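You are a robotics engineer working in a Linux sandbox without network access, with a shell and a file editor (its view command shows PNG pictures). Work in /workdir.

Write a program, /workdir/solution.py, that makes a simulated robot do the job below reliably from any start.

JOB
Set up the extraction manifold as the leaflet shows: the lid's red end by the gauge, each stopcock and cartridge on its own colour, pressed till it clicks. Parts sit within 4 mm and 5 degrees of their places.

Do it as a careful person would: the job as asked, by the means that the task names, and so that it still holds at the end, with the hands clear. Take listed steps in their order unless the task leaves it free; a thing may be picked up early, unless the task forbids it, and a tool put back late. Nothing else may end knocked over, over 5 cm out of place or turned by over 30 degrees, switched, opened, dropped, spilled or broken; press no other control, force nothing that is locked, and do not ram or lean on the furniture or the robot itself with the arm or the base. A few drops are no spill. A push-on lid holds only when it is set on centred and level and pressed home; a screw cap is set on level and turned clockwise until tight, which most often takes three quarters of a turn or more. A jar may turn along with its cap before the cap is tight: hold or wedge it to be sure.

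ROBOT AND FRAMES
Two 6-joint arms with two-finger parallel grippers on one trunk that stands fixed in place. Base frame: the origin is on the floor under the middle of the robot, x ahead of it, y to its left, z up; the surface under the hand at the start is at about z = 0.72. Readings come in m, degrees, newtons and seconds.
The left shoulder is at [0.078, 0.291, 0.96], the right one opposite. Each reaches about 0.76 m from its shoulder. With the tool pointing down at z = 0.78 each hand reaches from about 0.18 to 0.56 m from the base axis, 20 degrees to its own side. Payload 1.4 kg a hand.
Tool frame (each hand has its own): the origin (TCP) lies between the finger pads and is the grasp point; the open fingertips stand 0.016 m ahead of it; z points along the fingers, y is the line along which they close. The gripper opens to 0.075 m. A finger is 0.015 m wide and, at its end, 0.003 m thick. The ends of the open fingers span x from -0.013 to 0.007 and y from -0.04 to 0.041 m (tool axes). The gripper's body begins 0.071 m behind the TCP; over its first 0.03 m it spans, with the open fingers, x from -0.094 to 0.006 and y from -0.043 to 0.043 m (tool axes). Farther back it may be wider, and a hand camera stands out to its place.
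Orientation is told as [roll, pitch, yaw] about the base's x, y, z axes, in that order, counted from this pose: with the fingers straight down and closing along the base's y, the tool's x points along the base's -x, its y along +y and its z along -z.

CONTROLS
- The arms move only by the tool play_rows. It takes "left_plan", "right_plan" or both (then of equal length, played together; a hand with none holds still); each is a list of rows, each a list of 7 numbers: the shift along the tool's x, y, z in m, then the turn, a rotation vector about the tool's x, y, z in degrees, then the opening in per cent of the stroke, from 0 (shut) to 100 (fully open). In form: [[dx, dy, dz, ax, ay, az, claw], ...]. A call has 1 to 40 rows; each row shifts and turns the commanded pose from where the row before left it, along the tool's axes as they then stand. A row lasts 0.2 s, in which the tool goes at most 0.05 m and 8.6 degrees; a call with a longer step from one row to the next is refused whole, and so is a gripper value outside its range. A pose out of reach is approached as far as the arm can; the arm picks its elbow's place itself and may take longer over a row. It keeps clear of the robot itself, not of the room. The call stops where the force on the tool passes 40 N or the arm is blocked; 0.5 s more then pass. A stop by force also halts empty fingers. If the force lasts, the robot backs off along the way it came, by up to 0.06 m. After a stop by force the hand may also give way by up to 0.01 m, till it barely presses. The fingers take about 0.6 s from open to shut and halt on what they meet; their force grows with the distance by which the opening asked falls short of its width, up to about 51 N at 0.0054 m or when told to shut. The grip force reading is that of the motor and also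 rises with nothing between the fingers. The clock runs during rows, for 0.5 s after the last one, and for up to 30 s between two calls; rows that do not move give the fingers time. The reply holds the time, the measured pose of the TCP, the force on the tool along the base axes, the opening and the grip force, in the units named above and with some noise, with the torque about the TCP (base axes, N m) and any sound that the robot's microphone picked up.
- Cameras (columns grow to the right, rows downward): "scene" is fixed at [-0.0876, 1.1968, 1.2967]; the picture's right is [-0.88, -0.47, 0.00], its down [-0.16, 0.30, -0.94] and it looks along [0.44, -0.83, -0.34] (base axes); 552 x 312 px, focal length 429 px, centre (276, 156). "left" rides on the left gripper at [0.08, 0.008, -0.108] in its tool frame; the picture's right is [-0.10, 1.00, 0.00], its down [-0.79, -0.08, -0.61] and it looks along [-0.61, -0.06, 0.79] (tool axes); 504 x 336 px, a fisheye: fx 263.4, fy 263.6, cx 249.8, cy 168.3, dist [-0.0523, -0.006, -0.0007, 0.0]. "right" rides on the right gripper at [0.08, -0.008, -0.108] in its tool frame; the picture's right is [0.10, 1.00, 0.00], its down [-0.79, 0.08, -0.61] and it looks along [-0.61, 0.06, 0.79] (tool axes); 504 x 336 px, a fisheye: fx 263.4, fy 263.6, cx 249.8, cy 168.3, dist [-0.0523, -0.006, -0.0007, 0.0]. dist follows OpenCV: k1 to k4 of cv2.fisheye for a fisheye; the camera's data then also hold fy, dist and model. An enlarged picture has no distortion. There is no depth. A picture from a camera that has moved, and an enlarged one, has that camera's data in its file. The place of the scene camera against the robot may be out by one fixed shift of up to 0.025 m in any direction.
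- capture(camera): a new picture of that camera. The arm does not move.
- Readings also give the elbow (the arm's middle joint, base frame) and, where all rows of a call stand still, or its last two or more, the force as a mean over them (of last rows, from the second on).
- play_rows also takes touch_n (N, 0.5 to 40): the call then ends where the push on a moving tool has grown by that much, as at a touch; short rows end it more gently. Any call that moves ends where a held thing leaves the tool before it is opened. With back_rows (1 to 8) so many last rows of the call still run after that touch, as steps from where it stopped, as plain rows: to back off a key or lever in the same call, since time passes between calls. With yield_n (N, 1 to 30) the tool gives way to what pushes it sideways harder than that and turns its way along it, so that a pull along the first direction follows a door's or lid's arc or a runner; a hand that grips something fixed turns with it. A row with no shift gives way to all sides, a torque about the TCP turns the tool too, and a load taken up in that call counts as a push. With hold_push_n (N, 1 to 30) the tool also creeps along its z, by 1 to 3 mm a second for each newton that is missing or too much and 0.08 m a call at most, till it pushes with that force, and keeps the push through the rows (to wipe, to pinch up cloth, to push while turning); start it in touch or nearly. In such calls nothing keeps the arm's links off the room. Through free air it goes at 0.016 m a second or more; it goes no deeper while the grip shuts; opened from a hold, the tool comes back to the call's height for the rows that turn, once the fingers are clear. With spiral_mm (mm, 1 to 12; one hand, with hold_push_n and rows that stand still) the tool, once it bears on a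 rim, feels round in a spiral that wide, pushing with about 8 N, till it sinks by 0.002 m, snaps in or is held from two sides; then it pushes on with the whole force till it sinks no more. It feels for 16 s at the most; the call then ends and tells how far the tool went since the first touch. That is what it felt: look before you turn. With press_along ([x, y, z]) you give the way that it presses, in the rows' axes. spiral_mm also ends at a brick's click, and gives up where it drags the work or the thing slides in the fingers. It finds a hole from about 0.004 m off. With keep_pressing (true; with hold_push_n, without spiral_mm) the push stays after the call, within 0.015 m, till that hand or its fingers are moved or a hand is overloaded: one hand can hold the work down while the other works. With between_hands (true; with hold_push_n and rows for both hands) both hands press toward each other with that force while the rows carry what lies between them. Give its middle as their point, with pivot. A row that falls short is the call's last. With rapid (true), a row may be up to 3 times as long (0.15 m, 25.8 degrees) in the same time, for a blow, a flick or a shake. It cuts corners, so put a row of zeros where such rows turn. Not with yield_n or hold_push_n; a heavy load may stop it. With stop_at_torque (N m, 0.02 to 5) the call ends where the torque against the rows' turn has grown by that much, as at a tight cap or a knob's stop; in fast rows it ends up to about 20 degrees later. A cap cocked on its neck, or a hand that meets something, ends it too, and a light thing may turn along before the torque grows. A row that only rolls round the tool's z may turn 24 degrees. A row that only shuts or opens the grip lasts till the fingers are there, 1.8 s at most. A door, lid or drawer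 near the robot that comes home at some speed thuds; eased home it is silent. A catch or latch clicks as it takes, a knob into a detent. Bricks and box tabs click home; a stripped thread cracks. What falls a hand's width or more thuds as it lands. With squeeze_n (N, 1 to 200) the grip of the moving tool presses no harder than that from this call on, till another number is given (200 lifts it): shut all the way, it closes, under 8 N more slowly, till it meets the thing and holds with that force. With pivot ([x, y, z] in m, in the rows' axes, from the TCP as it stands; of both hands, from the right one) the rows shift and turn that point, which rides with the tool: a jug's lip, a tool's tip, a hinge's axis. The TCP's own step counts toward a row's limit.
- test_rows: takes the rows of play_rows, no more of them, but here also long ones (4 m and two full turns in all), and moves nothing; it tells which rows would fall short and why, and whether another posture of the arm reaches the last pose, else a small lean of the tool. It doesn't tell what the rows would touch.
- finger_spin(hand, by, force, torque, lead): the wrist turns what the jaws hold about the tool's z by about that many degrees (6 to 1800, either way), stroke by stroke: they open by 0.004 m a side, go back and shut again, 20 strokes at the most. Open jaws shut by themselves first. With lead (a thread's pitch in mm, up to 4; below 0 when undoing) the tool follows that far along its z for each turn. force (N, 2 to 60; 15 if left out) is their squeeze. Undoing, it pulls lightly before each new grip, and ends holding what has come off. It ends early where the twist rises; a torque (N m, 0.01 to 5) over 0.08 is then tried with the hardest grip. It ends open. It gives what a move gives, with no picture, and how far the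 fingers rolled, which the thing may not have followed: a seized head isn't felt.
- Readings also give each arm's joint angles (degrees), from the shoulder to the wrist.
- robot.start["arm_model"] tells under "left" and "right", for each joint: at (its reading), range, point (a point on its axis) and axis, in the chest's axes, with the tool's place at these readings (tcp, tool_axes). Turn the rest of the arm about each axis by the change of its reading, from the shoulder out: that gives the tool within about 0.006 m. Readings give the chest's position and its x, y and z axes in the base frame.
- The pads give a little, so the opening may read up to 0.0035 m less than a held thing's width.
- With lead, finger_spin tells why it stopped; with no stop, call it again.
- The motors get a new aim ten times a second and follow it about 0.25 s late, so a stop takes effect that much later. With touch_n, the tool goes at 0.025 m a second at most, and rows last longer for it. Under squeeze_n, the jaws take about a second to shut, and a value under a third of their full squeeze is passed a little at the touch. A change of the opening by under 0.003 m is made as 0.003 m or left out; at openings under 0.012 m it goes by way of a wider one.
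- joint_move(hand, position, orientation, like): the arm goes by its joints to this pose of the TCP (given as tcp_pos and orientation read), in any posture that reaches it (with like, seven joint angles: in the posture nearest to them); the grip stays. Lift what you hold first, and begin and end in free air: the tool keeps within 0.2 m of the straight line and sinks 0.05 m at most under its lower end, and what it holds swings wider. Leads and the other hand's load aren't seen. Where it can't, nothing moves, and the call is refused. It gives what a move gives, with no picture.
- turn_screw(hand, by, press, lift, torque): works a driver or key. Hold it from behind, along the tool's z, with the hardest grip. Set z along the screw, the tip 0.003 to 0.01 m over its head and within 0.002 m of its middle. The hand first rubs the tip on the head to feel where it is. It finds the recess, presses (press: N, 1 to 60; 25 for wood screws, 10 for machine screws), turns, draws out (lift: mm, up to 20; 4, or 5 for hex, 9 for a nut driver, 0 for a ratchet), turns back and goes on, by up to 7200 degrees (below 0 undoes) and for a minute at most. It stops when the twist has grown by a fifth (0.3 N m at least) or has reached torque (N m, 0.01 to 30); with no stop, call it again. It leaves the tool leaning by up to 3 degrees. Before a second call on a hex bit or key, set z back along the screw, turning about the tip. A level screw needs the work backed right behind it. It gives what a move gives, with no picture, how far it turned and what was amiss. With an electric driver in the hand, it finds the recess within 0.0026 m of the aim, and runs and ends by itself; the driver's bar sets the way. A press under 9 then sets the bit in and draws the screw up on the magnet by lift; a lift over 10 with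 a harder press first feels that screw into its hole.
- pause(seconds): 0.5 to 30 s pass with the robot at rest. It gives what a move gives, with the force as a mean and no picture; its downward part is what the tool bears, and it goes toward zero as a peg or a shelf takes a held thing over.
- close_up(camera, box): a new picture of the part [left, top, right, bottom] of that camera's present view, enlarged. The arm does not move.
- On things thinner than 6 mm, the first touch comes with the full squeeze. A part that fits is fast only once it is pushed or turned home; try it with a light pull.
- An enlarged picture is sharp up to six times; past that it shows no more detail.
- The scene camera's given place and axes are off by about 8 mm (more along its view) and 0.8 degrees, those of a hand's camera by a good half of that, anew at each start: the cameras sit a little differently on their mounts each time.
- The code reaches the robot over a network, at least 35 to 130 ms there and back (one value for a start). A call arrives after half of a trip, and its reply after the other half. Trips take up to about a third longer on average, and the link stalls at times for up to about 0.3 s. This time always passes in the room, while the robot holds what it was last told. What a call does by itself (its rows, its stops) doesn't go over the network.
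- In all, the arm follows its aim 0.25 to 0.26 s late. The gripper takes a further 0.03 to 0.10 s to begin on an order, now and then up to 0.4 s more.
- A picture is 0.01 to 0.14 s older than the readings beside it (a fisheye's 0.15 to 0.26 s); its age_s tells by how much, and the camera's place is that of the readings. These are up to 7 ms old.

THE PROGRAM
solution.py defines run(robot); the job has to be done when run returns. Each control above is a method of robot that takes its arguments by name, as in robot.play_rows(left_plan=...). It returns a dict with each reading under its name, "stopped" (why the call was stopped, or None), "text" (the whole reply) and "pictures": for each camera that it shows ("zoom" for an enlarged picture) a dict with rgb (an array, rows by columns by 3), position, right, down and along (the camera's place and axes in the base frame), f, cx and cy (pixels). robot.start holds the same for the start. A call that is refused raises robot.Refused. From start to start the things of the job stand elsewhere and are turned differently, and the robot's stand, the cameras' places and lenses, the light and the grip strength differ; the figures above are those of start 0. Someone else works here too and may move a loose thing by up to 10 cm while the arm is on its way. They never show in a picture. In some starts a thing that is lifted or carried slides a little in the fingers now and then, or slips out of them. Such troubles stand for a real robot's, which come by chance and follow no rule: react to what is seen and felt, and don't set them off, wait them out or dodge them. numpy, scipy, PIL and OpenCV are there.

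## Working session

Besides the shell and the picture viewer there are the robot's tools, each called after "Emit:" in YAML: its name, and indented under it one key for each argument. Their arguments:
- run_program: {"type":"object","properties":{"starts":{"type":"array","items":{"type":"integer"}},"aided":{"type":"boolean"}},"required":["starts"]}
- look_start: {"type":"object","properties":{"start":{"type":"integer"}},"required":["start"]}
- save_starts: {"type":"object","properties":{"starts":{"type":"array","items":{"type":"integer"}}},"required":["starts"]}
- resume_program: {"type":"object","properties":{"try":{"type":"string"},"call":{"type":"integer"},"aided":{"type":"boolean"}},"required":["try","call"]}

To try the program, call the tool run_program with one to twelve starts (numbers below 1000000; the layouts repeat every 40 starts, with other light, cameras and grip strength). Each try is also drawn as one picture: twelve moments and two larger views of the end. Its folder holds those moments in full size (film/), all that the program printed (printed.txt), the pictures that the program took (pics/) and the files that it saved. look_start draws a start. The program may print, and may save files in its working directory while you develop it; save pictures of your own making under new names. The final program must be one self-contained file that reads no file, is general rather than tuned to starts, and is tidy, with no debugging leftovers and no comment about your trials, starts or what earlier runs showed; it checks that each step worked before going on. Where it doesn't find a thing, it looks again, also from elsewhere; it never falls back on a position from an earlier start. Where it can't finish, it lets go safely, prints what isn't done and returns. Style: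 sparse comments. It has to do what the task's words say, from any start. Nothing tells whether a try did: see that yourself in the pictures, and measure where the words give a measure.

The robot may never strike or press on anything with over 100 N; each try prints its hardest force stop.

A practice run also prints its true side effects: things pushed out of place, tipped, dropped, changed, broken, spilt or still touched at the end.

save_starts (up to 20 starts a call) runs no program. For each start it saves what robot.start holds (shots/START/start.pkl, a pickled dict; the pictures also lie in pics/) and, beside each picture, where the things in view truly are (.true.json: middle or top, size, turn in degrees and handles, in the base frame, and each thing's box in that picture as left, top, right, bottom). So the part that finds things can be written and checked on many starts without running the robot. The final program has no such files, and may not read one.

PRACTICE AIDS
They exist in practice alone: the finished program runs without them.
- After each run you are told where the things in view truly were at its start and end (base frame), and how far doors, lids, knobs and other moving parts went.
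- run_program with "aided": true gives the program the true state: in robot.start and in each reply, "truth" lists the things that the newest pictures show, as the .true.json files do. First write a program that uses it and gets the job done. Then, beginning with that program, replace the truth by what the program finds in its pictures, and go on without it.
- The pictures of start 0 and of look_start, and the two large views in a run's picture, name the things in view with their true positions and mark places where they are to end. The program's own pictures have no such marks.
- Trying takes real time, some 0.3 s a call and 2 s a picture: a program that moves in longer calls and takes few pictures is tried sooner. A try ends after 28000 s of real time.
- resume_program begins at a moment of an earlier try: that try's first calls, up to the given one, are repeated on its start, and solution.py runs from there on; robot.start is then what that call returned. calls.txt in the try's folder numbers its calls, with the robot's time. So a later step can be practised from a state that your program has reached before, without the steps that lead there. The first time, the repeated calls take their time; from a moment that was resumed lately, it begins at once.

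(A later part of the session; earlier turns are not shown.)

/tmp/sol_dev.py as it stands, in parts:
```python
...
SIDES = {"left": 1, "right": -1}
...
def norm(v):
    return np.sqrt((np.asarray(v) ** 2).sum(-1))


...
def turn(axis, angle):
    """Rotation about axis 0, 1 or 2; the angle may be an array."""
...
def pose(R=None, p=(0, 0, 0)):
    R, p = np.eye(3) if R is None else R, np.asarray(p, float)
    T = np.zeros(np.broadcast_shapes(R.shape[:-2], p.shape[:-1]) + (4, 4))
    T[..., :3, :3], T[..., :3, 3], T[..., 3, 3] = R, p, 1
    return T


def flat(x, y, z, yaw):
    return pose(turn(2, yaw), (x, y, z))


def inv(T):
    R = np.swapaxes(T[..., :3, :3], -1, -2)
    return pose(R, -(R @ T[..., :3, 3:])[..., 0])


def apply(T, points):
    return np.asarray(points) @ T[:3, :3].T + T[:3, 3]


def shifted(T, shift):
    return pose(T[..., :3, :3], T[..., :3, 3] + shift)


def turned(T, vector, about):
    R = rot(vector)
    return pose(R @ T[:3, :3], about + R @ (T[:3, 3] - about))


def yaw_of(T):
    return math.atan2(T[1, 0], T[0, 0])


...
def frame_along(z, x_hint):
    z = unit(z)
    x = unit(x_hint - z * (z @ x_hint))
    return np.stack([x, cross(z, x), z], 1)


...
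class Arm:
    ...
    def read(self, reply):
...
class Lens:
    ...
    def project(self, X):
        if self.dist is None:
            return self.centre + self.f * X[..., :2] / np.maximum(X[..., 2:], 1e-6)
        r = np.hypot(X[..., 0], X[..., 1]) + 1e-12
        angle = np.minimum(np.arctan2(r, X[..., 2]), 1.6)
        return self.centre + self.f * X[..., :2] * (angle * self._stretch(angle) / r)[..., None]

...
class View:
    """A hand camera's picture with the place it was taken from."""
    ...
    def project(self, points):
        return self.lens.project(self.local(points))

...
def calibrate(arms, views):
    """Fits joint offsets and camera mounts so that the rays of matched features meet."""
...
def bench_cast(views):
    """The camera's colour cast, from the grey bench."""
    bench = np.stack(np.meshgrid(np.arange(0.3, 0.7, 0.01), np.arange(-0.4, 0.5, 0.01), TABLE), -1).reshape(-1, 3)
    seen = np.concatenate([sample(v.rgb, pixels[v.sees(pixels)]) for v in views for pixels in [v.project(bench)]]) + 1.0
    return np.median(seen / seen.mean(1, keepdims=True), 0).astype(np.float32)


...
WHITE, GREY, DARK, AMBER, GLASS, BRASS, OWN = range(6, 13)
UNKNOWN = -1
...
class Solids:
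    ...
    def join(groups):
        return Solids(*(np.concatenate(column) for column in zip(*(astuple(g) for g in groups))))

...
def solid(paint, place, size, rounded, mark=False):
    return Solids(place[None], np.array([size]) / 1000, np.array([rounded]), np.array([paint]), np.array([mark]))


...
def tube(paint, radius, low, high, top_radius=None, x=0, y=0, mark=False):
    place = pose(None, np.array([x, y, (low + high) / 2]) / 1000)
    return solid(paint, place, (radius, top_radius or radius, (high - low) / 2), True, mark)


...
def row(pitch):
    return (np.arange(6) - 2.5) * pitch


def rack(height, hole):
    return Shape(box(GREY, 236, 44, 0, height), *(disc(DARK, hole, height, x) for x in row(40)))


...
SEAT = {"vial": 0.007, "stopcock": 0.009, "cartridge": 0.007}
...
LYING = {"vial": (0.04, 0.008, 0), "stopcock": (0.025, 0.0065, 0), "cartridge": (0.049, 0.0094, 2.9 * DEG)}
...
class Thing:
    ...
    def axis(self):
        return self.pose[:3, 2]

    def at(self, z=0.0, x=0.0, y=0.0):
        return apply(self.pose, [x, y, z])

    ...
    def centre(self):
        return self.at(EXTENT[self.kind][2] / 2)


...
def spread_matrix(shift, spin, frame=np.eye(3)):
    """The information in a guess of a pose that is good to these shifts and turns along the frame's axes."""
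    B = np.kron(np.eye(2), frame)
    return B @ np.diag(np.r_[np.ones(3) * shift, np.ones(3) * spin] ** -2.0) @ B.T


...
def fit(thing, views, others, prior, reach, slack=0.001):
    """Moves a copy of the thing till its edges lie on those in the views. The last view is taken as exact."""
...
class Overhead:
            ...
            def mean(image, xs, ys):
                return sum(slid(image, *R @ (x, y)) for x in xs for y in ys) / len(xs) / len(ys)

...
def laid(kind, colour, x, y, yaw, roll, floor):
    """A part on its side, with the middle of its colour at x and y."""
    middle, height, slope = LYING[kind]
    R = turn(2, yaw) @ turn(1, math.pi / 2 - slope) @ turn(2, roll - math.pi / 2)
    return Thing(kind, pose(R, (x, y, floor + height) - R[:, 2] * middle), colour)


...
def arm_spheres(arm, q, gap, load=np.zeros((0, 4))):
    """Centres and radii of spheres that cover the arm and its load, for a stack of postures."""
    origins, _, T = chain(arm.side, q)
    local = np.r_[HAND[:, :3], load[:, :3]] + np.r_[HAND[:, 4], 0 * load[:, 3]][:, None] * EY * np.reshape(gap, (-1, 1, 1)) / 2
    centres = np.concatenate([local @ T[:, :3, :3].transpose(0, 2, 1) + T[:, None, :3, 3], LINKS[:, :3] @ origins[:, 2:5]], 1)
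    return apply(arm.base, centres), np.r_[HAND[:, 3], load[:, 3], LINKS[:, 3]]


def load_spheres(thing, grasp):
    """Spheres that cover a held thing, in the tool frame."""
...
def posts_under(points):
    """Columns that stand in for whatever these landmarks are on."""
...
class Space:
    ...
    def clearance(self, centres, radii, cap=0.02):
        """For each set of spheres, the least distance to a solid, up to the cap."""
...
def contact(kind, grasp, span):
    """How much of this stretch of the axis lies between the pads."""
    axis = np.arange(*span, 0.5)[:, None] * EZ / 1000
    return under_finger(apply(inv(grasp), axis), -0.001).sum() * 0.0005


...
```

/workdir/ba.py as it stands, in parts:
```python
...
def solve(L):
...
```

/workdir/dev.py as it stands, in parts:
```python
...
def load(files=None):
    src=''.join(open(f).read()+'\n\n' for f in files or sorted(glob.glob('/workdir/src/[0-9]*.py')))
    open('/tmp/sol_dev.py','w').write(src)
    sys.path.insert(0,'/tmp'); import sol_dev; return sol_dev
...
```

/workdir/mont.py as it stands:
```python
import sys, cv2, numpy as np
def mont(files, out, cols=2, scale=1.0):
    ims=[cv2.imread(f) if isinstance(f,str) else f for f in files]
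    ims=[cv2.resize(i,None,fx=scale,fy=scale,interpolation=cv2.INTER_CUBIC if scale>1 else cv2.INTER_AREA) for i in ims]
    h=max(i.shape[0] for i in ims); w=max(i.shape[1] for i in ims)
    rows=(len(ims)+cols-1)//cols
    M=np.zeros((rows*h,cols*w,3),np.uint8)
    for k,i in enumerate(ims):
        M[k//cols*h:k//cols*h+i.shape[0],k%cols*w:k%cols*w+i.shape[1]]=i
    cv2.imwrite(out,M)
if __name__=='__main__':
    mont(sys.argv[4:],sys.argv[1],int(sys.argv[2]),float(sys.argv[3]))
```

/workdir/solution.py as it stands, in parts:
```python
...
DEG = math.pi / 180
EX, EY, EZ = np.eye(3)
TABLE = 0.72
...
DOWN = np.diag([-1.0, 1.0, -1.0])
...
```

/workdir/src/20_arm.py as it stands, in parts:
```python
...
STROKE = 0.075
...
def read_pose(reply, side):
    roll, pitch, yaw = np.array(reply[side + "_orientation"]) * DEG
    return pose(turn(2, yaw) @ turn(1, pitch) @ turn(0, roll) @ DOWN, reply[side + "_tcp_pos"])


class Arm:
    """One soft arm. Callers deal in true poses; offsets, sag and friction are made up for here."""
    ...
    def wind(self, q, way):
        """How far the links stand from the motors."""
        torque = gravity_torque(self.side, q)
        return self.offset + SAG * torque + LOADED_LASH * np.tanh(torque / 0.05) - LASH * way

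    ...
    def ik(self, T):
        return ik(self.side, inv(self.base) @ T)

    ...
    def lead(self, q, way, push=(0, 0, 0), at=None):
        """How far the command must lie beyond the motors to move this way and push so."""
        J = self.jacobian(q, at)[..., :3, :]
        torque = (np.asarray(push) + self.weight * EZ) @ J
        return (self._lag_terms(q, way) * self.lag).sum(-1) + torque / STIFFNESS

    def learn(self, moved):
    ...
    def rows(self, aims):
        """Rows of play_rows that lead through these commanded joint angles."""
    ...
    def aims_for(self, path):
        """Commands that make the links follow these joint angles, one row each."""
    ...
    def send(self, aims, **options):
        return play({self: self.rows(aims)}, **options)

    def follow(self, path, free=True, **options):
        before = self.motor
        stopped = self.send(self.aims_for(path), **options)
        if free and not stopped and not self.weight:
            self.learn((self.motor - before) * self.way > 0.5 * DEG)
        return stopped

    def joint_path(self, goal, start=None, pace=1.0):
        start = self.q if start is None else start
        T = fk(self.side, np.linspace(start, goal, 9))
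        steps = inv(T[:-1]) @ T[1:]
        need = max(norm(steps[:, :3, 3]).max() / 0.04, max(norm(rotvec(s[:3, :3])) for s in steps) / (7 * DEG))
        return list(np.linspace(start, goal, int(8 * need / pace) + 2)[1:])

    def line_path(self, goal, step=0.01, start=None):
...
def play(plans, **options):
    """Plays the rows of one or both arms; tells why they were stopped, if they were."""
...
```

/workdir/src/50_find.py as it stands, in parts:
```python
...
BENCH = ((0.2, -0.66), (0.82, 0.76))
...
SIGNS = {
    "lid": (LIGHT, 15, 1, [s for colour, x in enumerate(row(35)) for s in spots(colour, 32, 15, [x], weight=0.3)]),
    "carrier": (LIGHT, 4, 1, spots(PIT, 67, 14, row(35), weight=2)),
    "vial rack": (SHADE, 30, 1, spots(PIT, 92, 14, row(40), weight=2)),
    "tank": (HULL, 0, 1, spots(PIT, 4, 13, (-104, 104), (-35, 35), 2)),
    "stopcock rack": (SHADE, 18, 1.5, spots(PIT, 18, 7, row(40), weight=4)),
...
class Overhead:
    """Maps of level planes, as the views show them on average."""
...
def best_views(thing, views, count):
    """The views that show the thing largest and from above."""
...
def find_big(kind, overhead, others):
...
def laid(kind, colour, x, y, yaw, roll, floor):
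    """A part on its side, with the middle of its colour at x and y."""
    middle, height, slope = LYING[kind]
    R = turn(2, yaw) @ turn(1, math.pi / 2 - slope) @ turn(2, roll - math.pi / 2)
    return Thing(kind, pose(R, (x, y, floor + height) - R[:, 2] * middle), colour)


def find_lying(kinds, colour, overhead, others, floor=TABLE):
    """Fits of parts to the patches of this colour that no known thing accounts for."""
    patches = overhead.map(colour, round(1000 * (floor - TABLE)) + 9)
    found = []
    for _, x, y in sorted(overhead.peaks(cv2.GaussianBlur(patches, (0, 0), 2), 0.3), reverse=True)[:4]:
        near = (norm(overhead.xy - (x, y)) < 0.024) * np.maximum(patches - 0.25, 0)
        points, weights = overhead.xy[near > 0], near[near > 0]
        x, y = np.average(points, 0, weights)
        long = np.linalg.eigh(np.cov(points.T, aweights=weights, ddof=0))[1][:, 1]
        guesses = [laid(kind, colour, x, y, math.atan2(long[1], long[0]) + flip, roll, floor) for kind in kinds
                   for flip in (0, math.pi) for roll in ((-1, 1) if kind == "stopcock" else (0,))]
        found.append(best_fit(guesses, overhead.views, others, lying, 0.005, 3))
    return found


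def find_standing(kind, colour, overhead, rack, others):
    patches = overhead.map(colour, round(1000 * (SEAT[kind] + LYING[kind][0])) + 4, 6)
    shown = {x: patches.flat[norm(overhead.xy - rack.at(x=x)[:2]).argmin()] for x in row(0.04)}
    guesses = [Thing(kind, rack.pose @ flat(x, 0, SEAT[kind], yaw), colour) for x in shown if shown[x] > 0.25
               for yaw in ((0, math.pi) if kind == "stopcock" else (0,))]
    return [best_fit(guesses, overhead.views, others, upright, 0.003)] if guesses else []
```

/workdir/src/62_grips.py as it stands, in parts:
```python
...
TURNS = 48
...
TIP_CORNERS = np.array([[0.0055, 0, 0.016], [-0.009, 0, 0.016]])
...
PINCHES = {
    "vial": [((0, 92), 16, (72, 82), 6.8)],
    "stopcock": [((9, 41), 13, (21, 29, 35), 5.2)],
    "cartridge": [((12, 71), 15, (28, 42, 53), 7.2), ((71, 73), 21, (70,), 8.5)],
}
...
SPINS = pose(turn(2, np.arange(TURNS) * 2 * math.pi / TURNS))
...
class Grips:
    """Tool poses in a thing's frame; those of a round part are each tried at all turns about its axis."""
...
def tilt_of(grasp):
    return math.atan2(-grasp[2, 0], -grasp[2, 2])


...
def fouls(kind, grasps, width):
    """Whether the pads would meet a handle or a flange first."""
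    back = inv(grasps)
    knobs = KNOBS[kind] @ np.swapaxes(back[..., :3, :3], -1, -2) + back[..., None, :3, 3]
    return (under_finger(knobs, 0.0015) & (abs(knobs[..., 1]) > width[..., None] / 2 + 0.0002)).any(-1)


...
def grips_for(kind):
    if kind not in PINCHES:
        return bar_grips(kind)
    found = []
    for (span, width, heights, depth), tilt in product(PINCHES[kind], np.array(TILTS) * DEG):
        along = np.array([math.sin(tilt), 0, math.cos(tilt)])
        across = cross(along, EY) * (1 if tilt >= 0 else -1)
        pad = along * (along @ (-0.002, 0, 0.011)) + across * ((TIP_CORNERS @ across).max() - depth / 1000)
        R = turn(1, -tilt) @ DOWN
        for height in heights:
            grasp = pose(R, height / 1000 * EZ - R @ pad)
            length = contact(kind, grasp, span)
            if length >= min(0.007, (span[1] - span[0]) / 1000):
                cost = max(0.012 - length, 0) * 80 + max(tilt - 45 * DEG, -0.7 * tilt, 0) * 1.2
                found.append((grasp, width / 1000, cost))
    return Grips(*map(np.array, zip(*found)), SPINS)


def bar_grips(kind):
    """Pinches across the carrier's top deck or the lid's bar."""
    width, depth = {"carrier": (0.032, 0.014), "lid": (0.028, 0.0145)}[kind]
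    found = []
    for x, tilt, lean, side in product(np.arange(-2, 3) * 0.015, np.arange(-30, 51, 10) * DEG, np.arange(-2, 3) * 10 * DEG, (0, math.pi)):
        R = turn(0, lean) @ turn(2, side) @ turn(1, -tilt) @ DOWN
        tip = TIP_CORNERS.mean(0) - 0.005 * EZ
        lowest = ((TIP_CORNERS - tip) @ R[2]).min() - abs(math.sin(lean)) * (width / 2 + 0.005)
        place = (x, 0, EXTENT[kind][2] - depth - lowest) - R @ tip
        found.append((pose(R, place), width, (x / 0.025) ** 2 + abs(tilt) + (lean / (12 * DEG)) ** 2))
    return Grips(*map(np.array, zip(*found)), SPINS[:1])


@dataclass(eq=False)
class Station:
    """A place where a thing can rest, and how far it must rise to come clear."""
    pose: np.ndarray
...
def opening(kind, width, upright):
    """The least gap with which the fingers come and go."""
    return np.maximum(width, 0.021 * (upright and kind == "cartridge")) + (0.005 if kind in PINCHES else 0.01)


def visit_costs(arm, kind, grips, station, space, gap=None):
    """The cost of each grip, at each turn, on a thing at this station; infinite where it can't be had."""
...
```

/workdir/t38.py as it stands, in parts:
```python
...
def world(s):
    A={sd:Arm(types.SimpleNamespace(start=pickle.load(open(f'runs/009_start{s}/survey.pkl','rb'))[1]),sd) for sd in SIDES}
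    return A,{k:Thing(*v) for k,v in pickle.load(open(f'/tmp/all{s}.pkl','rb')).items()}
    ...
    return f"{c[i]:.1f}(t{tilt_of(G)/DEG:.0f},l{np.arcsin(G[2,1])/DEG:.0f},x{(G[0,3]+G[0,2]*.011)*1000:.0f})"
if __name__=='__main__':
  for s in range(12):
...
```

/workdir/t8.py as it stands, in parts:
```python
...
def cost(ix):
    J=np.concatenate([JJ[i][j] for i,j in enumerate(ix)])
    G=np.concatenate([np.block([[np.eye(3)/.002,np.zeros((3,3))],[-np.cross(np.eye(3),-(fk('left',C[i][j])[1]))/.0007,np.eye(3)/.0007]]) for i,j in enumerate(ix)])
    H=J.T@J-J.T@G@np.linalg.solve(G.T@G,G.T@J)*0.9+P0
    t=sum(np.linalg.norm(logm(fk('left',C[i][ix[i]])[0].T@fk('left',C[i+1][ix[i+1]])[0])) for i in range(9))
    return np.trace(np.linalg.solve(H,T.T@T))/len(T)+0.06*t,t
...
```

```bash
cd /workdir && python3 - <<'EOF'
s=open('src/62_grips.py').read()
a=s.index('def bar_grips'); b=s.index('@dataclass(eq=False)\nclass Station')
s=s[:a]+'''def bar_grips(kind):
    """Pinches across the carrier's top deck or the lid's bar."""
    width, depth, most = {"carrier": (0.032, 0.012, 27), "lid": (0.028, 0.0145, 20)}[kind]
    found = []
    for x, tilt, lean, side in product(np.arange(-1, 2) * 0.02, np.r_[-30:51:10, 55] * DEG, np.arange(-3, 4) * most / 3 * DEG, (0, math.pi)):
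        R = turn(0, lean) @ turn(2, side) @ turn(1, -tilt) @ DOWN
        tip = TIP_CORNERS.mean(0) - 0.005 * EZ
        lowest = ((TIP_CORNERS - tip) @ R[2]).min()
        if kind == "lid":
            lowest -= abs(math.sin(lean)) * (width / 2 + 0.005)
        place = (x, 0, EXTENT[kind][2] - depth - lowest) - R @ tip
        found.append((pose(R, place), width, (x / 0.025) ** 2 + abs(tilt) + (lean / (12 * DEG)) ** 2))
    return Grips(*map(np.array, zip(*found)), SPINS[:1])


'''+s[b:]
s=s.replace("+ (0.005 if kind in PINCHES else 0.01)","+ (0.005 if kind in PINCHES else 0.008)")
open('src/62_grips.py','w').write(s)
EOF
cat > src/64_routes.py <<'EOF'
# ------------------------------------------------- routes from a thing's place to its goal

RELAY = 3.0


@dataclass
class Leg:
    """One pick and one put."""
    cost: float
    arm: Arm
    grasp: np.ndarray
    width: float
    station: Station


def squared(place):
    """A round part's pose without its turn about its axis, and that turn in steps."""
    R = frame_along(place[:3, 2], EX if place[2, 2] > 0.7 else EZ)
    return pose(R, place[:3, 3]), round(yaw_of(R.T @ place[:3, :3]) / (2 * math.pi) * TURNS)


def route(thing, lift, goals, relays, arms, space):
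    """The first leg of the cheapest way to a goal; relays() gives places to set the thing down between."""
    kind, grips = thing.kind, grips_for(thing.kind)
    turns = len(grips.spins)
    here, roll = squared(thing.pose) if turns > 1 else (thing.pose, 0)
    own = grips.cost[:, None] + np.zeros(turns)
    if turns > 1:
        own += np.where(fouls(kind, grips.spins @ grips.pose[:, None], grips.width[:, None]), np.inf, 0)
    picks = [own + np.roll(visit_costs(arm, kind, grips, Station(here, lift), space), -roll, 1) for arm in arms]
    if not np.isfinite(picks).any():
        return None

    def table(station):
        return np.array([visit_costs(arm, kind, grips, station, space) for arm in arms])

    tables = [table(goal) for goal in goals]
    puts = [goal.cost + (t.min(-1, keepdims=True) + 0 * own.clip(0, 1) if goal.free_turn else t) for goal, t in zip(goals, tables)]
    stations = list(goals)
    if np.min(np.array(puts) + picks) > np.min(picks) + RELAY + 1:
        stops = [(s, t) for s in relays() for t in [table(s)] if np.isfinite(t).any()]
        stations += [s for s, _ in stops]
        shift = (np.arange(turns) + np.arange(turns)[:, None]) % turns
        for _ in range(2):
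            onward = own + np.min(puts, 0)
            puts = puts[:len(goals)]
            for station, t in stops:
                rolled = t[..., shift]
                value = (rolled + onward[:, :, None]).min((0, 1, 3))
                puts.append(RELAY + station.cost + (rolled + value[:, None]).min(2))
    total = np.array(puts) + picks
    s, a, g, f = np.unravel_index(total.argmin(), total.shape)
    if np.isfinite(total.min()):
        return Leg(total.min(), arms[a], grips.spins[f] @ grips.pose[g], grips.width[g], stations[s])
    return None


def free_spots(thing, space, count):
    """Places on the bench, well apart, where the thing could lie clear of everything."""
    spheres = load_spheres(thing, np.eye(4))
    grid = product(np.arange(0.29, 0.66, 0.025), np.arange(-0.35, 0.4, 0.025), np.arange(0, 360, 30) * DEG)
    if thing.kind in LYING:
        places = np.array([squared(laid(thing.kind, 0, *spot, 0, TABLE).pose)[0] for spot in grid])
    else:
        places = np.array([flat(x, y, TABLE, yaw) for x, y, yaw in grid])
    centres = spheres[:, :3] @ places[:, :3, :3].transpose(0, 2, 1) + places[:, None, :3, 3]
    room = np.minimum(space.clearance(centres, spheres[:, 3], 0.035), centres[..., 0].min(1) - 0.245)
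    middles = centres.mean(1)
    worth = np.where(room > 0.012, 6 * room - norm(middles[:, :2] - (0.35, 0)), -np.inf)
    spots = []
    for _ in range(count):
        best = worth.argmax()
        if np.isfinite(worth[best]):
            spots.append(Station(places[best], 0.025, 30 * (0.035 - room[best])))
            alike = (places[:, :3, :3] * places[best, :3, :3]).sum((1, 2)) > 2.9
            worth[alike & (norm(middles - middles[best]) < 0.07)] = -np.inf
    return spots
EOF
cat > t40.py <<'EOF'
from t38 import *
def d(leg,goals):
    if not leg: return 'NONE'
    G=leg.grasp; st=leg.station
    w='goal%d'%goals.index(st) if st in goals else ('up' if st.upright else 'lie')+f'({st.pose[0,3]:.2f},{st.pose[1,3]:.2f},{st.pose[2,3]:.2f})'
    return f"{leg.cost:.1f} {leg.arm.side[0]} t{tilt_of(G)/DEG:.0f} l{np.arcsin(G[2,1])/DEG:.0f} {w}"
if __name__=='__main__':
  for s in range(12):
    A,th=world(s); arms=list(A.values()); t0=time.process_time(); o=f'{s} '; tank=th['tank']
    def space(t): return Space([x.hull for x in th.values() if x is not t])
    t=th['carrier']; goals=[Station(tank.pose@flat(0,0,.009+z,y),.118-z,100*z,False) for z in(0,.01,.02,.03) for y in(0,np.pi)]
    o+='carrier '+d(route(t,.02,goals,lambda:free_spots(t,space(t),40),arms,space(t)),goals); t.pose=goals[0].pose
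    t=th['lid']; goals=[Station(tank.pose@flat(0,0,.109,0),.025,0,False)]
    rim=[Station(tank.pose@flat(x,0,.118,y*DEG),.02,0.5) for x in(-.05,0,.05) for y in range(0,360,15) if 25<y%180<155]
    o+=' | lid '+d(route(t,.02,goals,lambda:rim+free_spots(t,space(t),40),arms,space(t)),goals); t.pose=goals[0].pose
    print(o,round(time.process_time()-t0,1))
EOF
python3 t40.py
```

```text
0 carrier 0.9 l t20 l0 goal0 | lid 5.3 r t50 l0 up(0.47,0.14,0.84) 1.1
1 carrier 3.1 l t-0 l-9 goal5 | lid NONE 0.1
2 carrier 0.6 l t10 l0 goal1 | lid 1.2 r t40 l7 goal0 0.1
3 carrier 1.8 l t30 l0 goal1 | lid 5.6 r t50 l0 up(0.39,0.24,0.83) 1.1
4 carrier 0.8 l t20 l0 goal1 | lid 4.5 r t40 l0 up(0.40,0.15,0.84) 1.2
5 carrier 5.9 l t10 l-18 goal6 | lid 4.3 r t50 l20 goal0 0.1
6 carrier 3.6 l t-0 l-9 goal4 | lid 6.7 r t30 l-13 up(0.32,0.20,0.72) 1.0
7 carrier 0.6 l t10 l0 goal0 | lid 4.9 r t40 l0 up(0.39,0.22,0.84) 1.1
8 carrier 5.3 l t50 l9 goal7 | lid NONE 0.7
9 carrier 2.4 l t40 l0 goal1 | lid NONE 0.1
10 carrier 0.8 l t20 l0 goal1 | lid 5.5 l t50 l0 up(0.48,0.25,0.84) 1.2
11 carrier 1.9 l t40 l0 goal1 | lid 1.7 r t50 l7 goal0 0.1
```

```bash
cd /workdir && cat > t41.py <<'EOF'
from t40 import *
free=int(sys.argv[1])
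for s in map(int,sys.argv[2:]):
    A,th=world(s); arms=list(A.values()); t0=time.process_time(); tank=th['tank']
    del th['carrier']; th['lid'].pose=tank.pose@flat(0,0,.109,0); lid=th['lid']
    def space(t): return Space([x.hull for x in th.values() if x is not t])
    print(s)
    for kind,z in(('stopcock',.023),('cartridge',.055)):
        o=''
        for c in range(6):
            t=th[kind,c]; rack=th[kind+' rack']; sp=space(t)
            goals=[Station(lid.pose@flat(row(.035)[c],0,z,0),.02,0,bool(free) or kind=='cartridge')]
            def relays():
                holes=[Station(squared(rack.pose@flat(x,0,SEAT[kind],0))[0],EXTENT[rack.kind][2],1) for x in row(.04)]
                return [h for h in holes if all(norm(x.at()-h.pose[:3,3])>.012 for x in th.values() if x is not t)]+free_spots(t,sp,36)
            o+=('^' if t.axis[2]>.7 else '_')+d(route(t,.03,goals,relays,arms,sp),goals)+' | '
            t.pose=goals[0].pose
        print('  ',kind[0],o,round(time.process_time()-t0,1))
EOF
python3 t41.py 1 0 1 2 3 4 5 6 7 8 9 10 11
```

```text
0
   s _NONE | _NONE | _NONE | ^0.1 l t30 l0 goal0 | _NONE | _NONE |  0.1
   c ^0.9 l t15 l0 goal0 | _1.8 r t90 l0 goal0 | ^0.9 l t30 l0 goal0 | _0.7 r t70 l0 goal0 | ^0.9 l t45 l0 goal0 | ^0.9 l t45 l0 goal0 |  0.6
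1
   s _NONE | _NONE | _NONE | _NONE | _NONE | _NONE |  0.0
   c ^0.9 l t45 l0 goal0 | _7.3 l t-60 l0 goal0 | _NONE | _0.8 r t80 l0 goal0 | _NONE | ^0.9 l t45 l0 goal0 |  0.3
2
   s ^0.1 r t45 l0 goal0 | _NONE | _NONE | _NONE | ^0.1 r t45 l0 goal0 | _NONE |  0.2
   c ^0.9 l t45 l0 goal0 | _0.8 r t80 l0 goal0 | _5.0 r t90 l0 goal0 | _0.6 r t62 l0 goal0 | ^0.9 r t45 l0 goal0 | ^0.9 l t45 l0 goal0 |  0.6
3
   s _NONE | _NONE | _NONE | _NONE | _NONE | _NONE |  0.0
   c _3.1 r t80 l0 goal0 | ^0.9 l t30 l0 goal0 | _1.2 l t-50 l0 goal0 | _0.8 r t80 l0 goal0 | _4.3 r t-42 l0 lie(0.29,0.12,0.73) | ^0.9 l t30 l0 goal0 |  1.3
4
   s _NONE | _NONE | _NONE | _NONE | _NONE | ^0.1 r t45 l0 goal0 |  0.1
   c ^0.9 l t45 l0 goal0 | _0.9 r t70 l0 goal0 | _4.8 l t70 l0 goal0 | _NONE | ^0.9 l t45 l0 goal0 | _1.5 r t-50 l0 goal0 |  0.5
5
   s _NONE | _NONE | _NONE | ^0.1 l t15 l0 goal0 | _NONE | _NONE |  0.1
   c _1.0 l t-42 l0 goal0 | ^0.9 l t45 l0 goal0 | ^0.9 l t45 l0 goal0 | _0.8 r t70 l0 goal0 | _1.5 l t-60 l0 goal0 | ^0.9 l t30 l0 goal0 |  0.6
6
   s _NONE | _NONE | _NONE | ^0.1 r t45 l0 goal0 | ^0.1 l t45 l0 goal0 | _NONE |  0.2
   c ^0.9 r t45 l0 goal0 | ^0.9 r t45 l0 goal0 | ^0.9 l t30 l0 goal0 | _0.6 r t70 l0 goal0 | _1.7 r t90 l0 goal0 | _9.9 l t-60 l0 goal0 |  0.6
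7
   s _NONE | _NONE | _1.2 l t-42 l0 goal0 | ^0.1 l t15 l0 goal0 | _NONE | ^0.1 l t30 l0 goal0 |  0.2
   c ^0.9 r t45 l0 goal0 | ^0.9 l t45 l0 goal0 | ^0.9 l t30 l0 goal0 | _4.8 r t-42 l0 lie(0.46,0.08,0.73) | ^0.9 l t30 l0 goal0 | _1.3 r t80 l0 goal0 |  1.6
8
   s _NONE | _NONE | ^0.1 r t45 l0 goal0 | _NONE | _NONE | _NONE |  0.1
   c ^0.9 r t45 l0 goal0 | ^0.9 r t45 l0 goal0 | _1.8 r t-60 l0 goal0 | _0.8 r t80 l0 goal0 | _3.0 r t90 l0 goal0 | _1.2 r t80 l0 goal0 |  0.4
9
   s _NONE | _NONE | _NONE | _NONE | _NONE | ^0.1 r t45 l0 goal0 |  0.1
   c _1.7 r t-60 l0 goal0 | _14.6 r t-75 l0 lie(0.31,-0.01,0.73) | _1.6 r t70 l0 goal0 | _1.8 r t80 l0 goal0 | ^0.9 r t45 l0 goal0 | _1.0 r t90 l0 goal0 |  1.3
10
   s _NONE | _NONE | _NONE | _NONE | ^0.1 l t45 l0 goal0 | _NONE |  0.1
   c ^0.9 l t45 l0 goal0 | ^0.9 l t30 l0 goal0 | _6.5 r t-75 l0 lie(0.29,0.12,0.73) | _1.1 r t62 l0 goal0 | ^0.9 l t30 l0 goal0 | ^0.9 l t45 l0 goal0 |  1.5
11
   s _NONE | ^0.3 r t55 l0 goal0 | ^0.1 l t45 l0 goal0 | _NONE | _NONE | _NONE |  0.2
   c ^0.9 l t45 l0 goal0 | _4.2 r t-42 l0 lie(0.29,0.12,0.73) | ^0.9 l t15 l0 goal0 | _1.0 l t-42 l0 goal0 | ^0.9 l t30 l0 goal0 | ^0.9 l t30 l0 goal0 |  1.5
```

```bash
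cd /workdir && cat > t42.py <<'EOF'
from t40 import *
g=grips_for('stopcock'); F=fouls('stopcock',g.spins@g.pose[:,None],g.width[:,None])
for G,c,f in zip(g.pose,g.cost,F): print(round(tilt_of(G)/DEG),(G[:3,3]*1000).round(1),round(c,2),round(contact('stopcock',G,(9,41))*1000,1),''.join('x' if x else '.' for x in f))
for s in range(4):
    A,th=world(s)
    for c in range(6):
        t=th['stopcock',c]
        if t.axis[2]<.5: print(s,c,round(t.at(.025)[2]-.72,4),round(np.arcsin(t.axis[2])/DEG,1),squared(t.pose)[1]*7.5,end=' | ')
    print()
EOF
python3 t42.py
```

```text
-90 [10.8  0.  23. ] 1.32 17.0 xxxxxxxx.........xxxxxxxxxxxxxxxx.......xxxxxxxx
-90 [10.8  0.  31. ] 1.32 17.0 xxxxxxxx.........xxxxxxxxxxxxxxxx.......xxxxxxxx
-90 [10.8  0.  37. ] 1.32 15.5 xxxxxxxx.........xxxxxxxxxxxxxxxx.......xxxxxxxx
-75 [11.7  0.  25.8] 1.1 14.5 xxxxxxxx.........xxxxxxxxxxxxxxxx.......xxxxxxxx
-75 [11.7  0.  33.8] 1.1 14.5 xxxxxx.............xxxxxxxxxxxxxx.......xxxxxxxx
-75 [11.7  0.  39.8] 1.1 13.5 xxxx.................xxxxxxxxxxxx.......xxxxxxxx
-60 [11.4  0.  28.2] 1.08 9.5 xxxxxxx...........xxxxxxxxxxxxxxx.......xxxxxxxx
-60 [11.4  0.  36.2] 1.08 9.5 xxxxx...............xxxxxxxxxxxxx.......xxxxxxxx
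-60 [11.4  0.  42.2] 1.12 9.0 xx.....................xxxxxxxxxx.......xxxxxxxx
-50 [10.6  0.  29.6] 1.01 8.5 xxxxxxxx.........xxxxxxxxxxxxxxxx.......xxxxxxxx
-50 [10.6  0.  37.6] 1.01 8.5 xxxxx...............xxxxxxxxxxxxx.......xxxxxxxx
-50 [10.6  0.  43.6] 1.05 8.0 x.......................xxxxxxxxx.......xxxxxxxx
-42 [ 9.6  0.  30.5] 0.9 8.5 xxxxxxxx.........xxxxxxxxxxxxxxxx.......xxxxxxxx
-42 [ 9.6  0.  38.5] 0.9 8.5 xxxxx...............xxxxxxxxxxxxx.......xxxxxxxx
-42 [ 9.6  0.  44.5] 0.94 8.0 .........................xxxxxxxx.......xxxxxxxx
-30 [ 7.6  0.  31.5] 0.64 9.5 xxxxxxxx.........xxxxxxxxxxxxxxxx.......xxxxxxxx
-30 [ 7.6  0.  39.5] 0.64 9.5 xxxxxxx...........xxxxxxxxxxxxxxx.......xxxxxxxx
-30 [ 7.6  0.  45.5] 0.76 8.0 ..........................xxxxxxx.......xxxxxxx.
-15 [ 4.3  0.  32.1] 0.22 18.0 xxxxxxxx.........xxxxxxxxxxxxxxxx.......xxxxxxxx
-15 [ 4.3  0.  40.1] 0.22 15.0 xxxxxxxx.........xxxxxxxxxxxxxxxx.......xxxxxxxx
-15 [ 4.3  0.  46.1] 0.46 9.0 .............................xxxx.......xxxx....
0 [-3.8  0.  32. ] 0.0 23.5 xxxxxxxxx.......xxxxxxxxxxxxxxxxx.......xxxxxxxx
0 [-3.8  0.  40. ] 0.0 15.5 xxxxxxxxx.......xxxxxxxxxxxxxxxxx.......xxxxxxxx
0 [-3.8  0.  46. ] 0.2 9.5 ................................................
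15 [-7.6  0.  31.1] 0.0 23.0 xxxxxxxxx.......xxxxxxxxxxxxxxxxx.......xxxxxxxx
15 [-7.6  0.  39.1] 0.0 15.0 xxxxxxxxx.......xxxxxxxxxxxxxxxx.........xxxxxxx
15 [-7.6  0.  45.1] 0.24 9.0 .....xxxx.......xxxx............................
30 [-10.6   0.   29.5] 0.0 22.5 xxxxxxxxx.......xxxxxxxxxxxxxxxx.........xxxxxxx
30 [-10.6   0.   37.5] 0.0 14.5 xxxxxxxxx.......xxxxxxxxxxxxxxxx.........xxxxxxx
30 [-10.6   0.   43.5] 0.28 8.5 ..xxxxxxx.......xxxxxxx.........................
45 [-12.5   0.   27.4] 0.0 22.0 xxxxxxxxx.......xxxxxxxxxxxxxxxx.........xxxxxxx
45 [-12.5   0.   35.4] 0.0 14.0 xxxxxxxxx.......xxxxxxxxxxxxx...............xxxx
45 [-12.5   0.   41.4] 0.32 8.0 .xxxxxxx.........xxxxxxx........................
55 [-13.1   0.   25.7] 0.21 20.0 xxxxxxxxx.......xxxxxxxxxxxxxxxx.........xxxxxxx
55 [-13.1   0.   33.7] 0.21 14.5 xxxxxxxxx.......xxxxxxxxxxxxx...............xxxx
55 [-13.1   0.   39.7] 0.49 8.5 xxxxxxxx.........xxxxxxxx.......................
62 [-13.2   0.   24.4] 0.36 17.5 xxxxxxxxx.......xxxxxxxxxxxxxxxx.........xxxxxxx
62 [-13.2   0.   32.4] 0.36 15.5 xxxxxxxxx.......xxxxxxxxxxxxx...............xxxx
62 [-13.2   0.   38.4] 0.56 9.5 xxxxxxxx.........xxxxxxxxx.....................x
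70 [-12.9   0.   22.9] 0.52 18.0 xxxxxxxxx.......xxxxxxxxxxxxxxxx.........xxxxxxx
70 [-12.9   0.   30.9] 0.52 18.0 xxxxxxxxx.......xxxxxxxxxxxxxx.............xxxxx
70 [-12.9   0.   36.9] 0.52 12.0 xxxxxxxx.........xxxxxxxxxxx.................xxx
80 [-12.1   0.   20.9] 0.73 17.5 xxxxxxxxx.......xxxxxxxxxxxxxxxx.........xxxxxxx
80 [-12.1   0.   28.9] 0.73 17.5 xxxxxxxxx.......xxxxxxxxxxxxxxx...........xxxxxx
80 [-12.1   0.   34.9] 0.73 13.0 xxxxxxxxx.......xxxxxxxxxxxxxx.............xxxxx
90 [-10.8   0.   19. ] 0.94 16.5 xxxxxxxxx.......xxxxxxxxxxxxxxxx.........xxxxxxx
90 [-10.8   0.   27. ] 0.94 16.5 xxxxxxxxx.......xxxxxxxxxxxxxxxx.........xxxxxxx
90 [-10.8   0.   33. ] 0.94 12.5 xxxxxxxxx.......xxxxxxxxxxxxxxxx.........xxxxxxx
0 0 0.0063 -0.1 37.5 | 0 1 0.0071 0.0 30.0 | 0 2 0.0066 0.1 30.0 | 0 4 0.0069 -0.1 30.0 | 0 5 0.0069 0.1 30.0 | 
1 0 0.0047 -0.0 30.0 | 1 1 0.0057 0.0 30.0 | 1 2 0.0058 -0.1 22.5 | 1 3 0.0053 0.2 30.0 | 1 4 0.0053 -0.6 -7.5 | 1 5 0.0048 -0.2 15.0 | 
2 1 0.0063 0.0 30.0 | 2 2 0.0061 -0.0 30.0 | 2 3 0.0068 0.0 37.5 | 2 5 0.0068 -0.1 37.5 | 
3 0 0.0055 0.2 30.0 | 3 1 0.0059 -0.1 30.0 | 3 2 0.006 0.1 22.5 | 3 3 0.0059 -0.1 22.5 | 3 4 0.0056 0.4 7.5 | 3 5 0.0062 -0.3 0.0 | 
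```

```bash
cd /workdir && python3 - <<'EOF'
s=open('src/62_grips.py').read()
s=s.replace('"stopcock": [((9, 41), 13, (21, 29, 35), 5.2)]','"stopcock": [((9, 41), 13, (29, 35, 37.5), 5.2)]').replace("min(0.007, (span","min(0.0062, (span")
open('src/62_grips.py','w').write(s)
s=open('src/20_arm.py').read()
s=s.replace('''    def joint_path(self,''','''    def glide(self, goal, step=0.01, **options):
        path = self.line_path(goal, step)
        return self.follow(path + path[-1:] * 2, **options)

    def settle(self, goal, point, within, tries=3):
        """Nudges the joints till a point in the tool frame is where the goal pose has it."""
        q = self.ik(goal)[0]
        for _ in range(tries):
            if norm(apply(self.tool, point) - apply(goal, point)) < within:
                break
            miss = q - self.q
            way = np.where(abs(miss) > 0.1 * DEG, np.sign(miss), 0)
            back = q - self.wind(q, way) + self.lead(q, way)
            aim = np.where(way == self.way, self.aim + miss, np.where(way == 0, self.aim, back))
            self.way = np.where(way == 0, self.way, way)
            self.send([aim] * 3)

    def grip(self, gap, rows=3):
        self.claw = float(np.clip(100 * gap / STROKE, 0, 100))
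        self.send([self.aim] * rows)

    def joint_path(self,''')
open('src/20_arm.py','w').write(s)
EOF
cat > src/70_bench.py <<'EOF'
# ---------------------------------------------------------------- what the robot knows of the bench

SURVEY = np.array([
    (57, 48, 48, 80, 122, 31), (50, 20, 100, 45, 115, -10), (57, -10, 141, 19, 134, -69), (45, 25, 96, 60, 130, -107),
    (23, 18, 92, 54, 99, -104), (5, 0, 100, 72, 88, -15), (-29, -25, 145, 39, 60, 106), (-28, 6, 116, 37, 61, 108),
    (-41, 19, 99, 55, 55, 70), (-50, 0, 105, 68, 70, 0)]) * DEG
PARKED = np.array([-50, -22, 112, 75, 90, 0]) * DEG
PARTS = ("stopcock", "cartridge")


class Bench:
    def __init__(self, robot):
        self.robot = robot
        self.arms = [Arm(robot, side) for side in SIDES]
        self.things, self.posts = [], []

    def the(self, kind, colour=UNKNOWN):
        return next((t for t in self.things if t.kind == kind and t.colour == colour), None)

    def others(self, *these):
        return [t for t in self.things if t not in these]

    def space(self, *without, arm=None):
        """All that is in the way but these things; given an arm, the other arm too."""
        groups = [t.hull for t in self.others(*without)] + self.posts
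        for other in (a for a in self.arms if arm and a is not arm):
            centres, radii = arm_spheres(other, other.q[None], other.gap)
            big = radii > 0.03
            groups += [tube(DARK, r, z - r, z + r, x=x, y=y) for (x, y, z), r in zip(1000 * centres[0, big], 1000 * radii[big] + 20)]
            groups.append(solid(DARK, other.tool @ pose(None, (-0.04, 0, -0.035)), (65, 70, 60), False))
        return Space(groups)

    # -- pictures

    def picture(self, arm):
        return View(self.robot.capture(camera=arm.side)["pictures"][arm.side], arm)

    def zoom(self, arm, points, margin):
        """An enlarged picture of these points and a margin round them."""
        local = apply(inv(arm.tool @ arm.mount), points)
        pixels = arm.lens.project(local)
        low, high = pixels.min(0), pixels.max(0)
        size = max((high - low).max() + 2 * margin * arm.lens.f[0] / norm(local).mean(), 84)
        if size > 260:
            return self.picture(arm)
        corner = np.clip((low + high - size) / 2, 0, arm.lens.size - size - 1)
        box = [int(v) for v in (*corner, *(corner + size))]
        return View(self.robot.close_up(camera=arm.side, box=box)["pictures"]["zoom"], arm)

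    # -- the first look round

    def survey(self):
        views = [View(self.robot.start["pictures"][arm.side], arm) for arm in self.arms]
        for arm in self.arms:
            start = {name: self.robot.start[f"{arm.side}_{name}"] for name in ("tcp_pos", "orientation")}
            arm.read(self.robot.joint_move(hand=arm.side, position=start["tcp_pos"], orientation=start["orientation"]))
            arm.aim_pose = read_pose(self.robot.start, arm.side)
            arm.aim = ik(arm.side, arm.aim_pose)[0]
        for goals in zip(SURVEY, SURVEY[::-1]):
            before = [arm.motor for arm in self.arms]
            play({arm: arm.rows(arm.aims_for(arm.joint_path(q) + [q] * 2)) for arm, q in zip(self.arms, goals)})
            for arm, motor in zip(self.arms, before):
                arm.learn((arm.motor - motor) * arm.way > 0.5 * DEG)
                views.append(self.picture(arm))
        self.interpret(views)

    def interpret(self, views):
        marks = calibrate(self.arms, views)
        for arm in self.arms:
            arm.cast = bench_cast([v for v in views if v.arm is arm])
        overhead = Overhead(views, BENCH)
        for kind in SIGNS:
            found = find_big(kind, overhead, self.things)
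            if found and found.quality > 0.3:
                self.things.append(found.thing)
        for colour in range(6):
            fits = find_lying(PARTS, colour, overhead, self.things)
            for kind in PARTS:
                if self.the(kind + " rack"):
                    fits += find_standing(kind, colour, overhead, self.the(kind + " rack"), self.things)
                best = max((f for f in fits if f.thing.kind == kind and f.thing.centre[0] < 0.7), key=lambda f: f.quality, default=None)
                if best and best.quality > 0.35:
                    self.things.append(best.thing)
        self.level(views, marks)
        rack = self.the("vial rack")
        self.things += [Thing("vial", rack.pose @ flat(x, 0, SEAT["vial"], 0)) for x in row(0.04) if rack]
        known = self.space()
        marks[:] = marks[np.argsort(marks[:, 2])]
        foreign = (known.clearance(marks[:, None], np.zeros(1), 0.03) > 0.025) & (marks[:, 2] > TABLE + 0.012)
        self.posts = posts_under(marks[foreign & (marks[:, 0] > 0.24) & (marks[:, 0] < 0.95) & (abs(marks[:, 1]) < 0.9) & (marks[:, 2] < 1.05)])

    def level(self, views, marks):
        """Turns the robot's frame so that what rests on the bench rests at its height."""
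        feet = [t.at() for t in self.things if t.kind in SIGNS]
        for part in (t for t in self.things if t.axis[2] < 0.5):
            loose = spread_matrix((0.005, 0.01, 0.01), (0.3, 0.01, 0.6), frame_along(part.axis, EZ))
            part.pose = fit(part, best_views(part, views, 8), self.others(part), loose, 0.003).thing.pose
            feet += [part.at(LYING[part.kind][0]) - LYING[part.kind][1] * EZ] * 2
        middle = np.array([0.45, 0, TABLE])
        feet = np.array(feet).reshape(-1, 3) - middle
        X = np.c_[feet[:, :2], np.ones(len(feet))]
        by_x, by_y, height = np.linalg.solve(X.T @ X + np.diag([0.01, 0.01, 0.1]), X.T @ feet[:, 2])
        change = shifted(turned(np.eye(4), (-by_y, by_x, 0), middle), -height * EZ)
        marks[:] = apply(change, marks)
        for arm in self.arms:
            arm.base = change @ arm.base
        for thing in self.things:
            thing.pose = rested(replace(thing, pose=change @ thing.pose))


def rested(thing):
    """The nearest pose in which the thing rests on the bench or stands in its rack."""
    if thing.kind in LYING and thing.axis[2] < 0.7:
        x, y, _ = thing.at(LYING[thing.kind][0])
        roll = yaw_of(frame_along(thing.axis, EZ).T @ thing.pose[:3, :3])
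        return laid(thing.kind, thing.colour, x, y, math.atan2(thing.axis[1], thing.axis[0]), roll, TABLE).pose
    return flat(*thing.centre[:2], TABLE + SEAT.get(thing.kind, 0), yaw_of(thing.pose))
EOF
python3 - <<'EOF'
s=open('/workdir/src/50_find.py').read()
s=s.replace("@ turn(2, roll - math.pi / 2)","@ turn(2, roll + math.pi)")
s=s.replace('for roll in ((-1, 1) if kind == "stopcock" else (0,))','for roll in ((0.5, 2.6) if kind == "stopcock" else (0,))')
open('/workdir/src/50_find.py','w').write(s)
s=open('/workdir/src/70_bench.py').read()
s=s.replace("        marks[:] = marks[np.argsort(marks[:, 2])]\n","")
open('/workdir/src/70_bench.py','w').write(s)
EOF
cat >> dev.py <<'EOF'
def bench(s,fresh=False):
    import os
    f=f'/tmp/bench{s}.pkl'
    A,V=survey(s); B=Bench.__new__(Bench); B.robot=None; B.arms=list(A.values()); B.things=[]; B.posts=[]
    if fresh or not os.path.exists(f):
        B.interpret(V); pickle.dump(([(t.kind,t.pose,t.colour) for t in B.things],B.posts,[(a.offset,a.mount,a.base,a.cast) for a in B.arms]),open(f,'wb'))
    th,B.posts,ar=pickle.load(open(f,'rb')); B.things=[Thing(*t) for t in th]
    for a,x in zip(B.arms,ar): a.offset,a.mount,a.base,a.cast=x
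    for v in V: v.place()
    B.views=V
    return B
EOF
cat > t43.py <<'EOF'
from dev import *
t=laid('stopcock',0,.4,0,1,.5,.72); print(squared(t.pose)[1]*7.5,-t.pose[2,1], abs(rested(t)-t.pose).max())
for s in range(12):
    t0=time.process_time(); B=bench(s,True); print(s,len(B.things),len(B.posts),round(time.process_time()-t0,1),[squared(t.pose)[1]*7.5 for t in B.things if t.kind=='stopcock' and t.axis[2]<.5])
EOF
python3 t43.py
```

```text
30.0 0.4794255386042029 3.694822225952521e-13
0 24 46 13.1 [37.5, 30.0, 30.0, 30.0, 37.5]
1 24 33 13.5 [30.0, 22.5, 22.5, 22.5, -7.5, -7.5]
2 24 56 13.1 [30.0, 30.0, 30.0, 37.5]
3 24 46 13.7 [30.0, 37.5, 30.0, 30.0, 0.0, 0.0]
4 24 50 13.6 [-7.5, -30.0, 30.0, 30.0, -7.5]
5 24 40 13.2 [-7.5, 30.0, 30.0, 30.0, -7.5]
6 24 30 13.2 [30.0, -7.5, 30.0, -22.5]
7 24 37 13.2 [22.5, 7.5, -15.0, 30.0]
8 24 59 14.7 [30.0, 30.0, 30.0, 30.0, -15.0]
9 24 39 14.8 [-22.5, 0.0, -142.5, -15.0, -15.0]
10 24 22 13.6 [30.0, 15.0, 22.5, 22.5, 30.0]
11 24 47 12.1 [37.5, 30.0, 30.0, 30.0]
```

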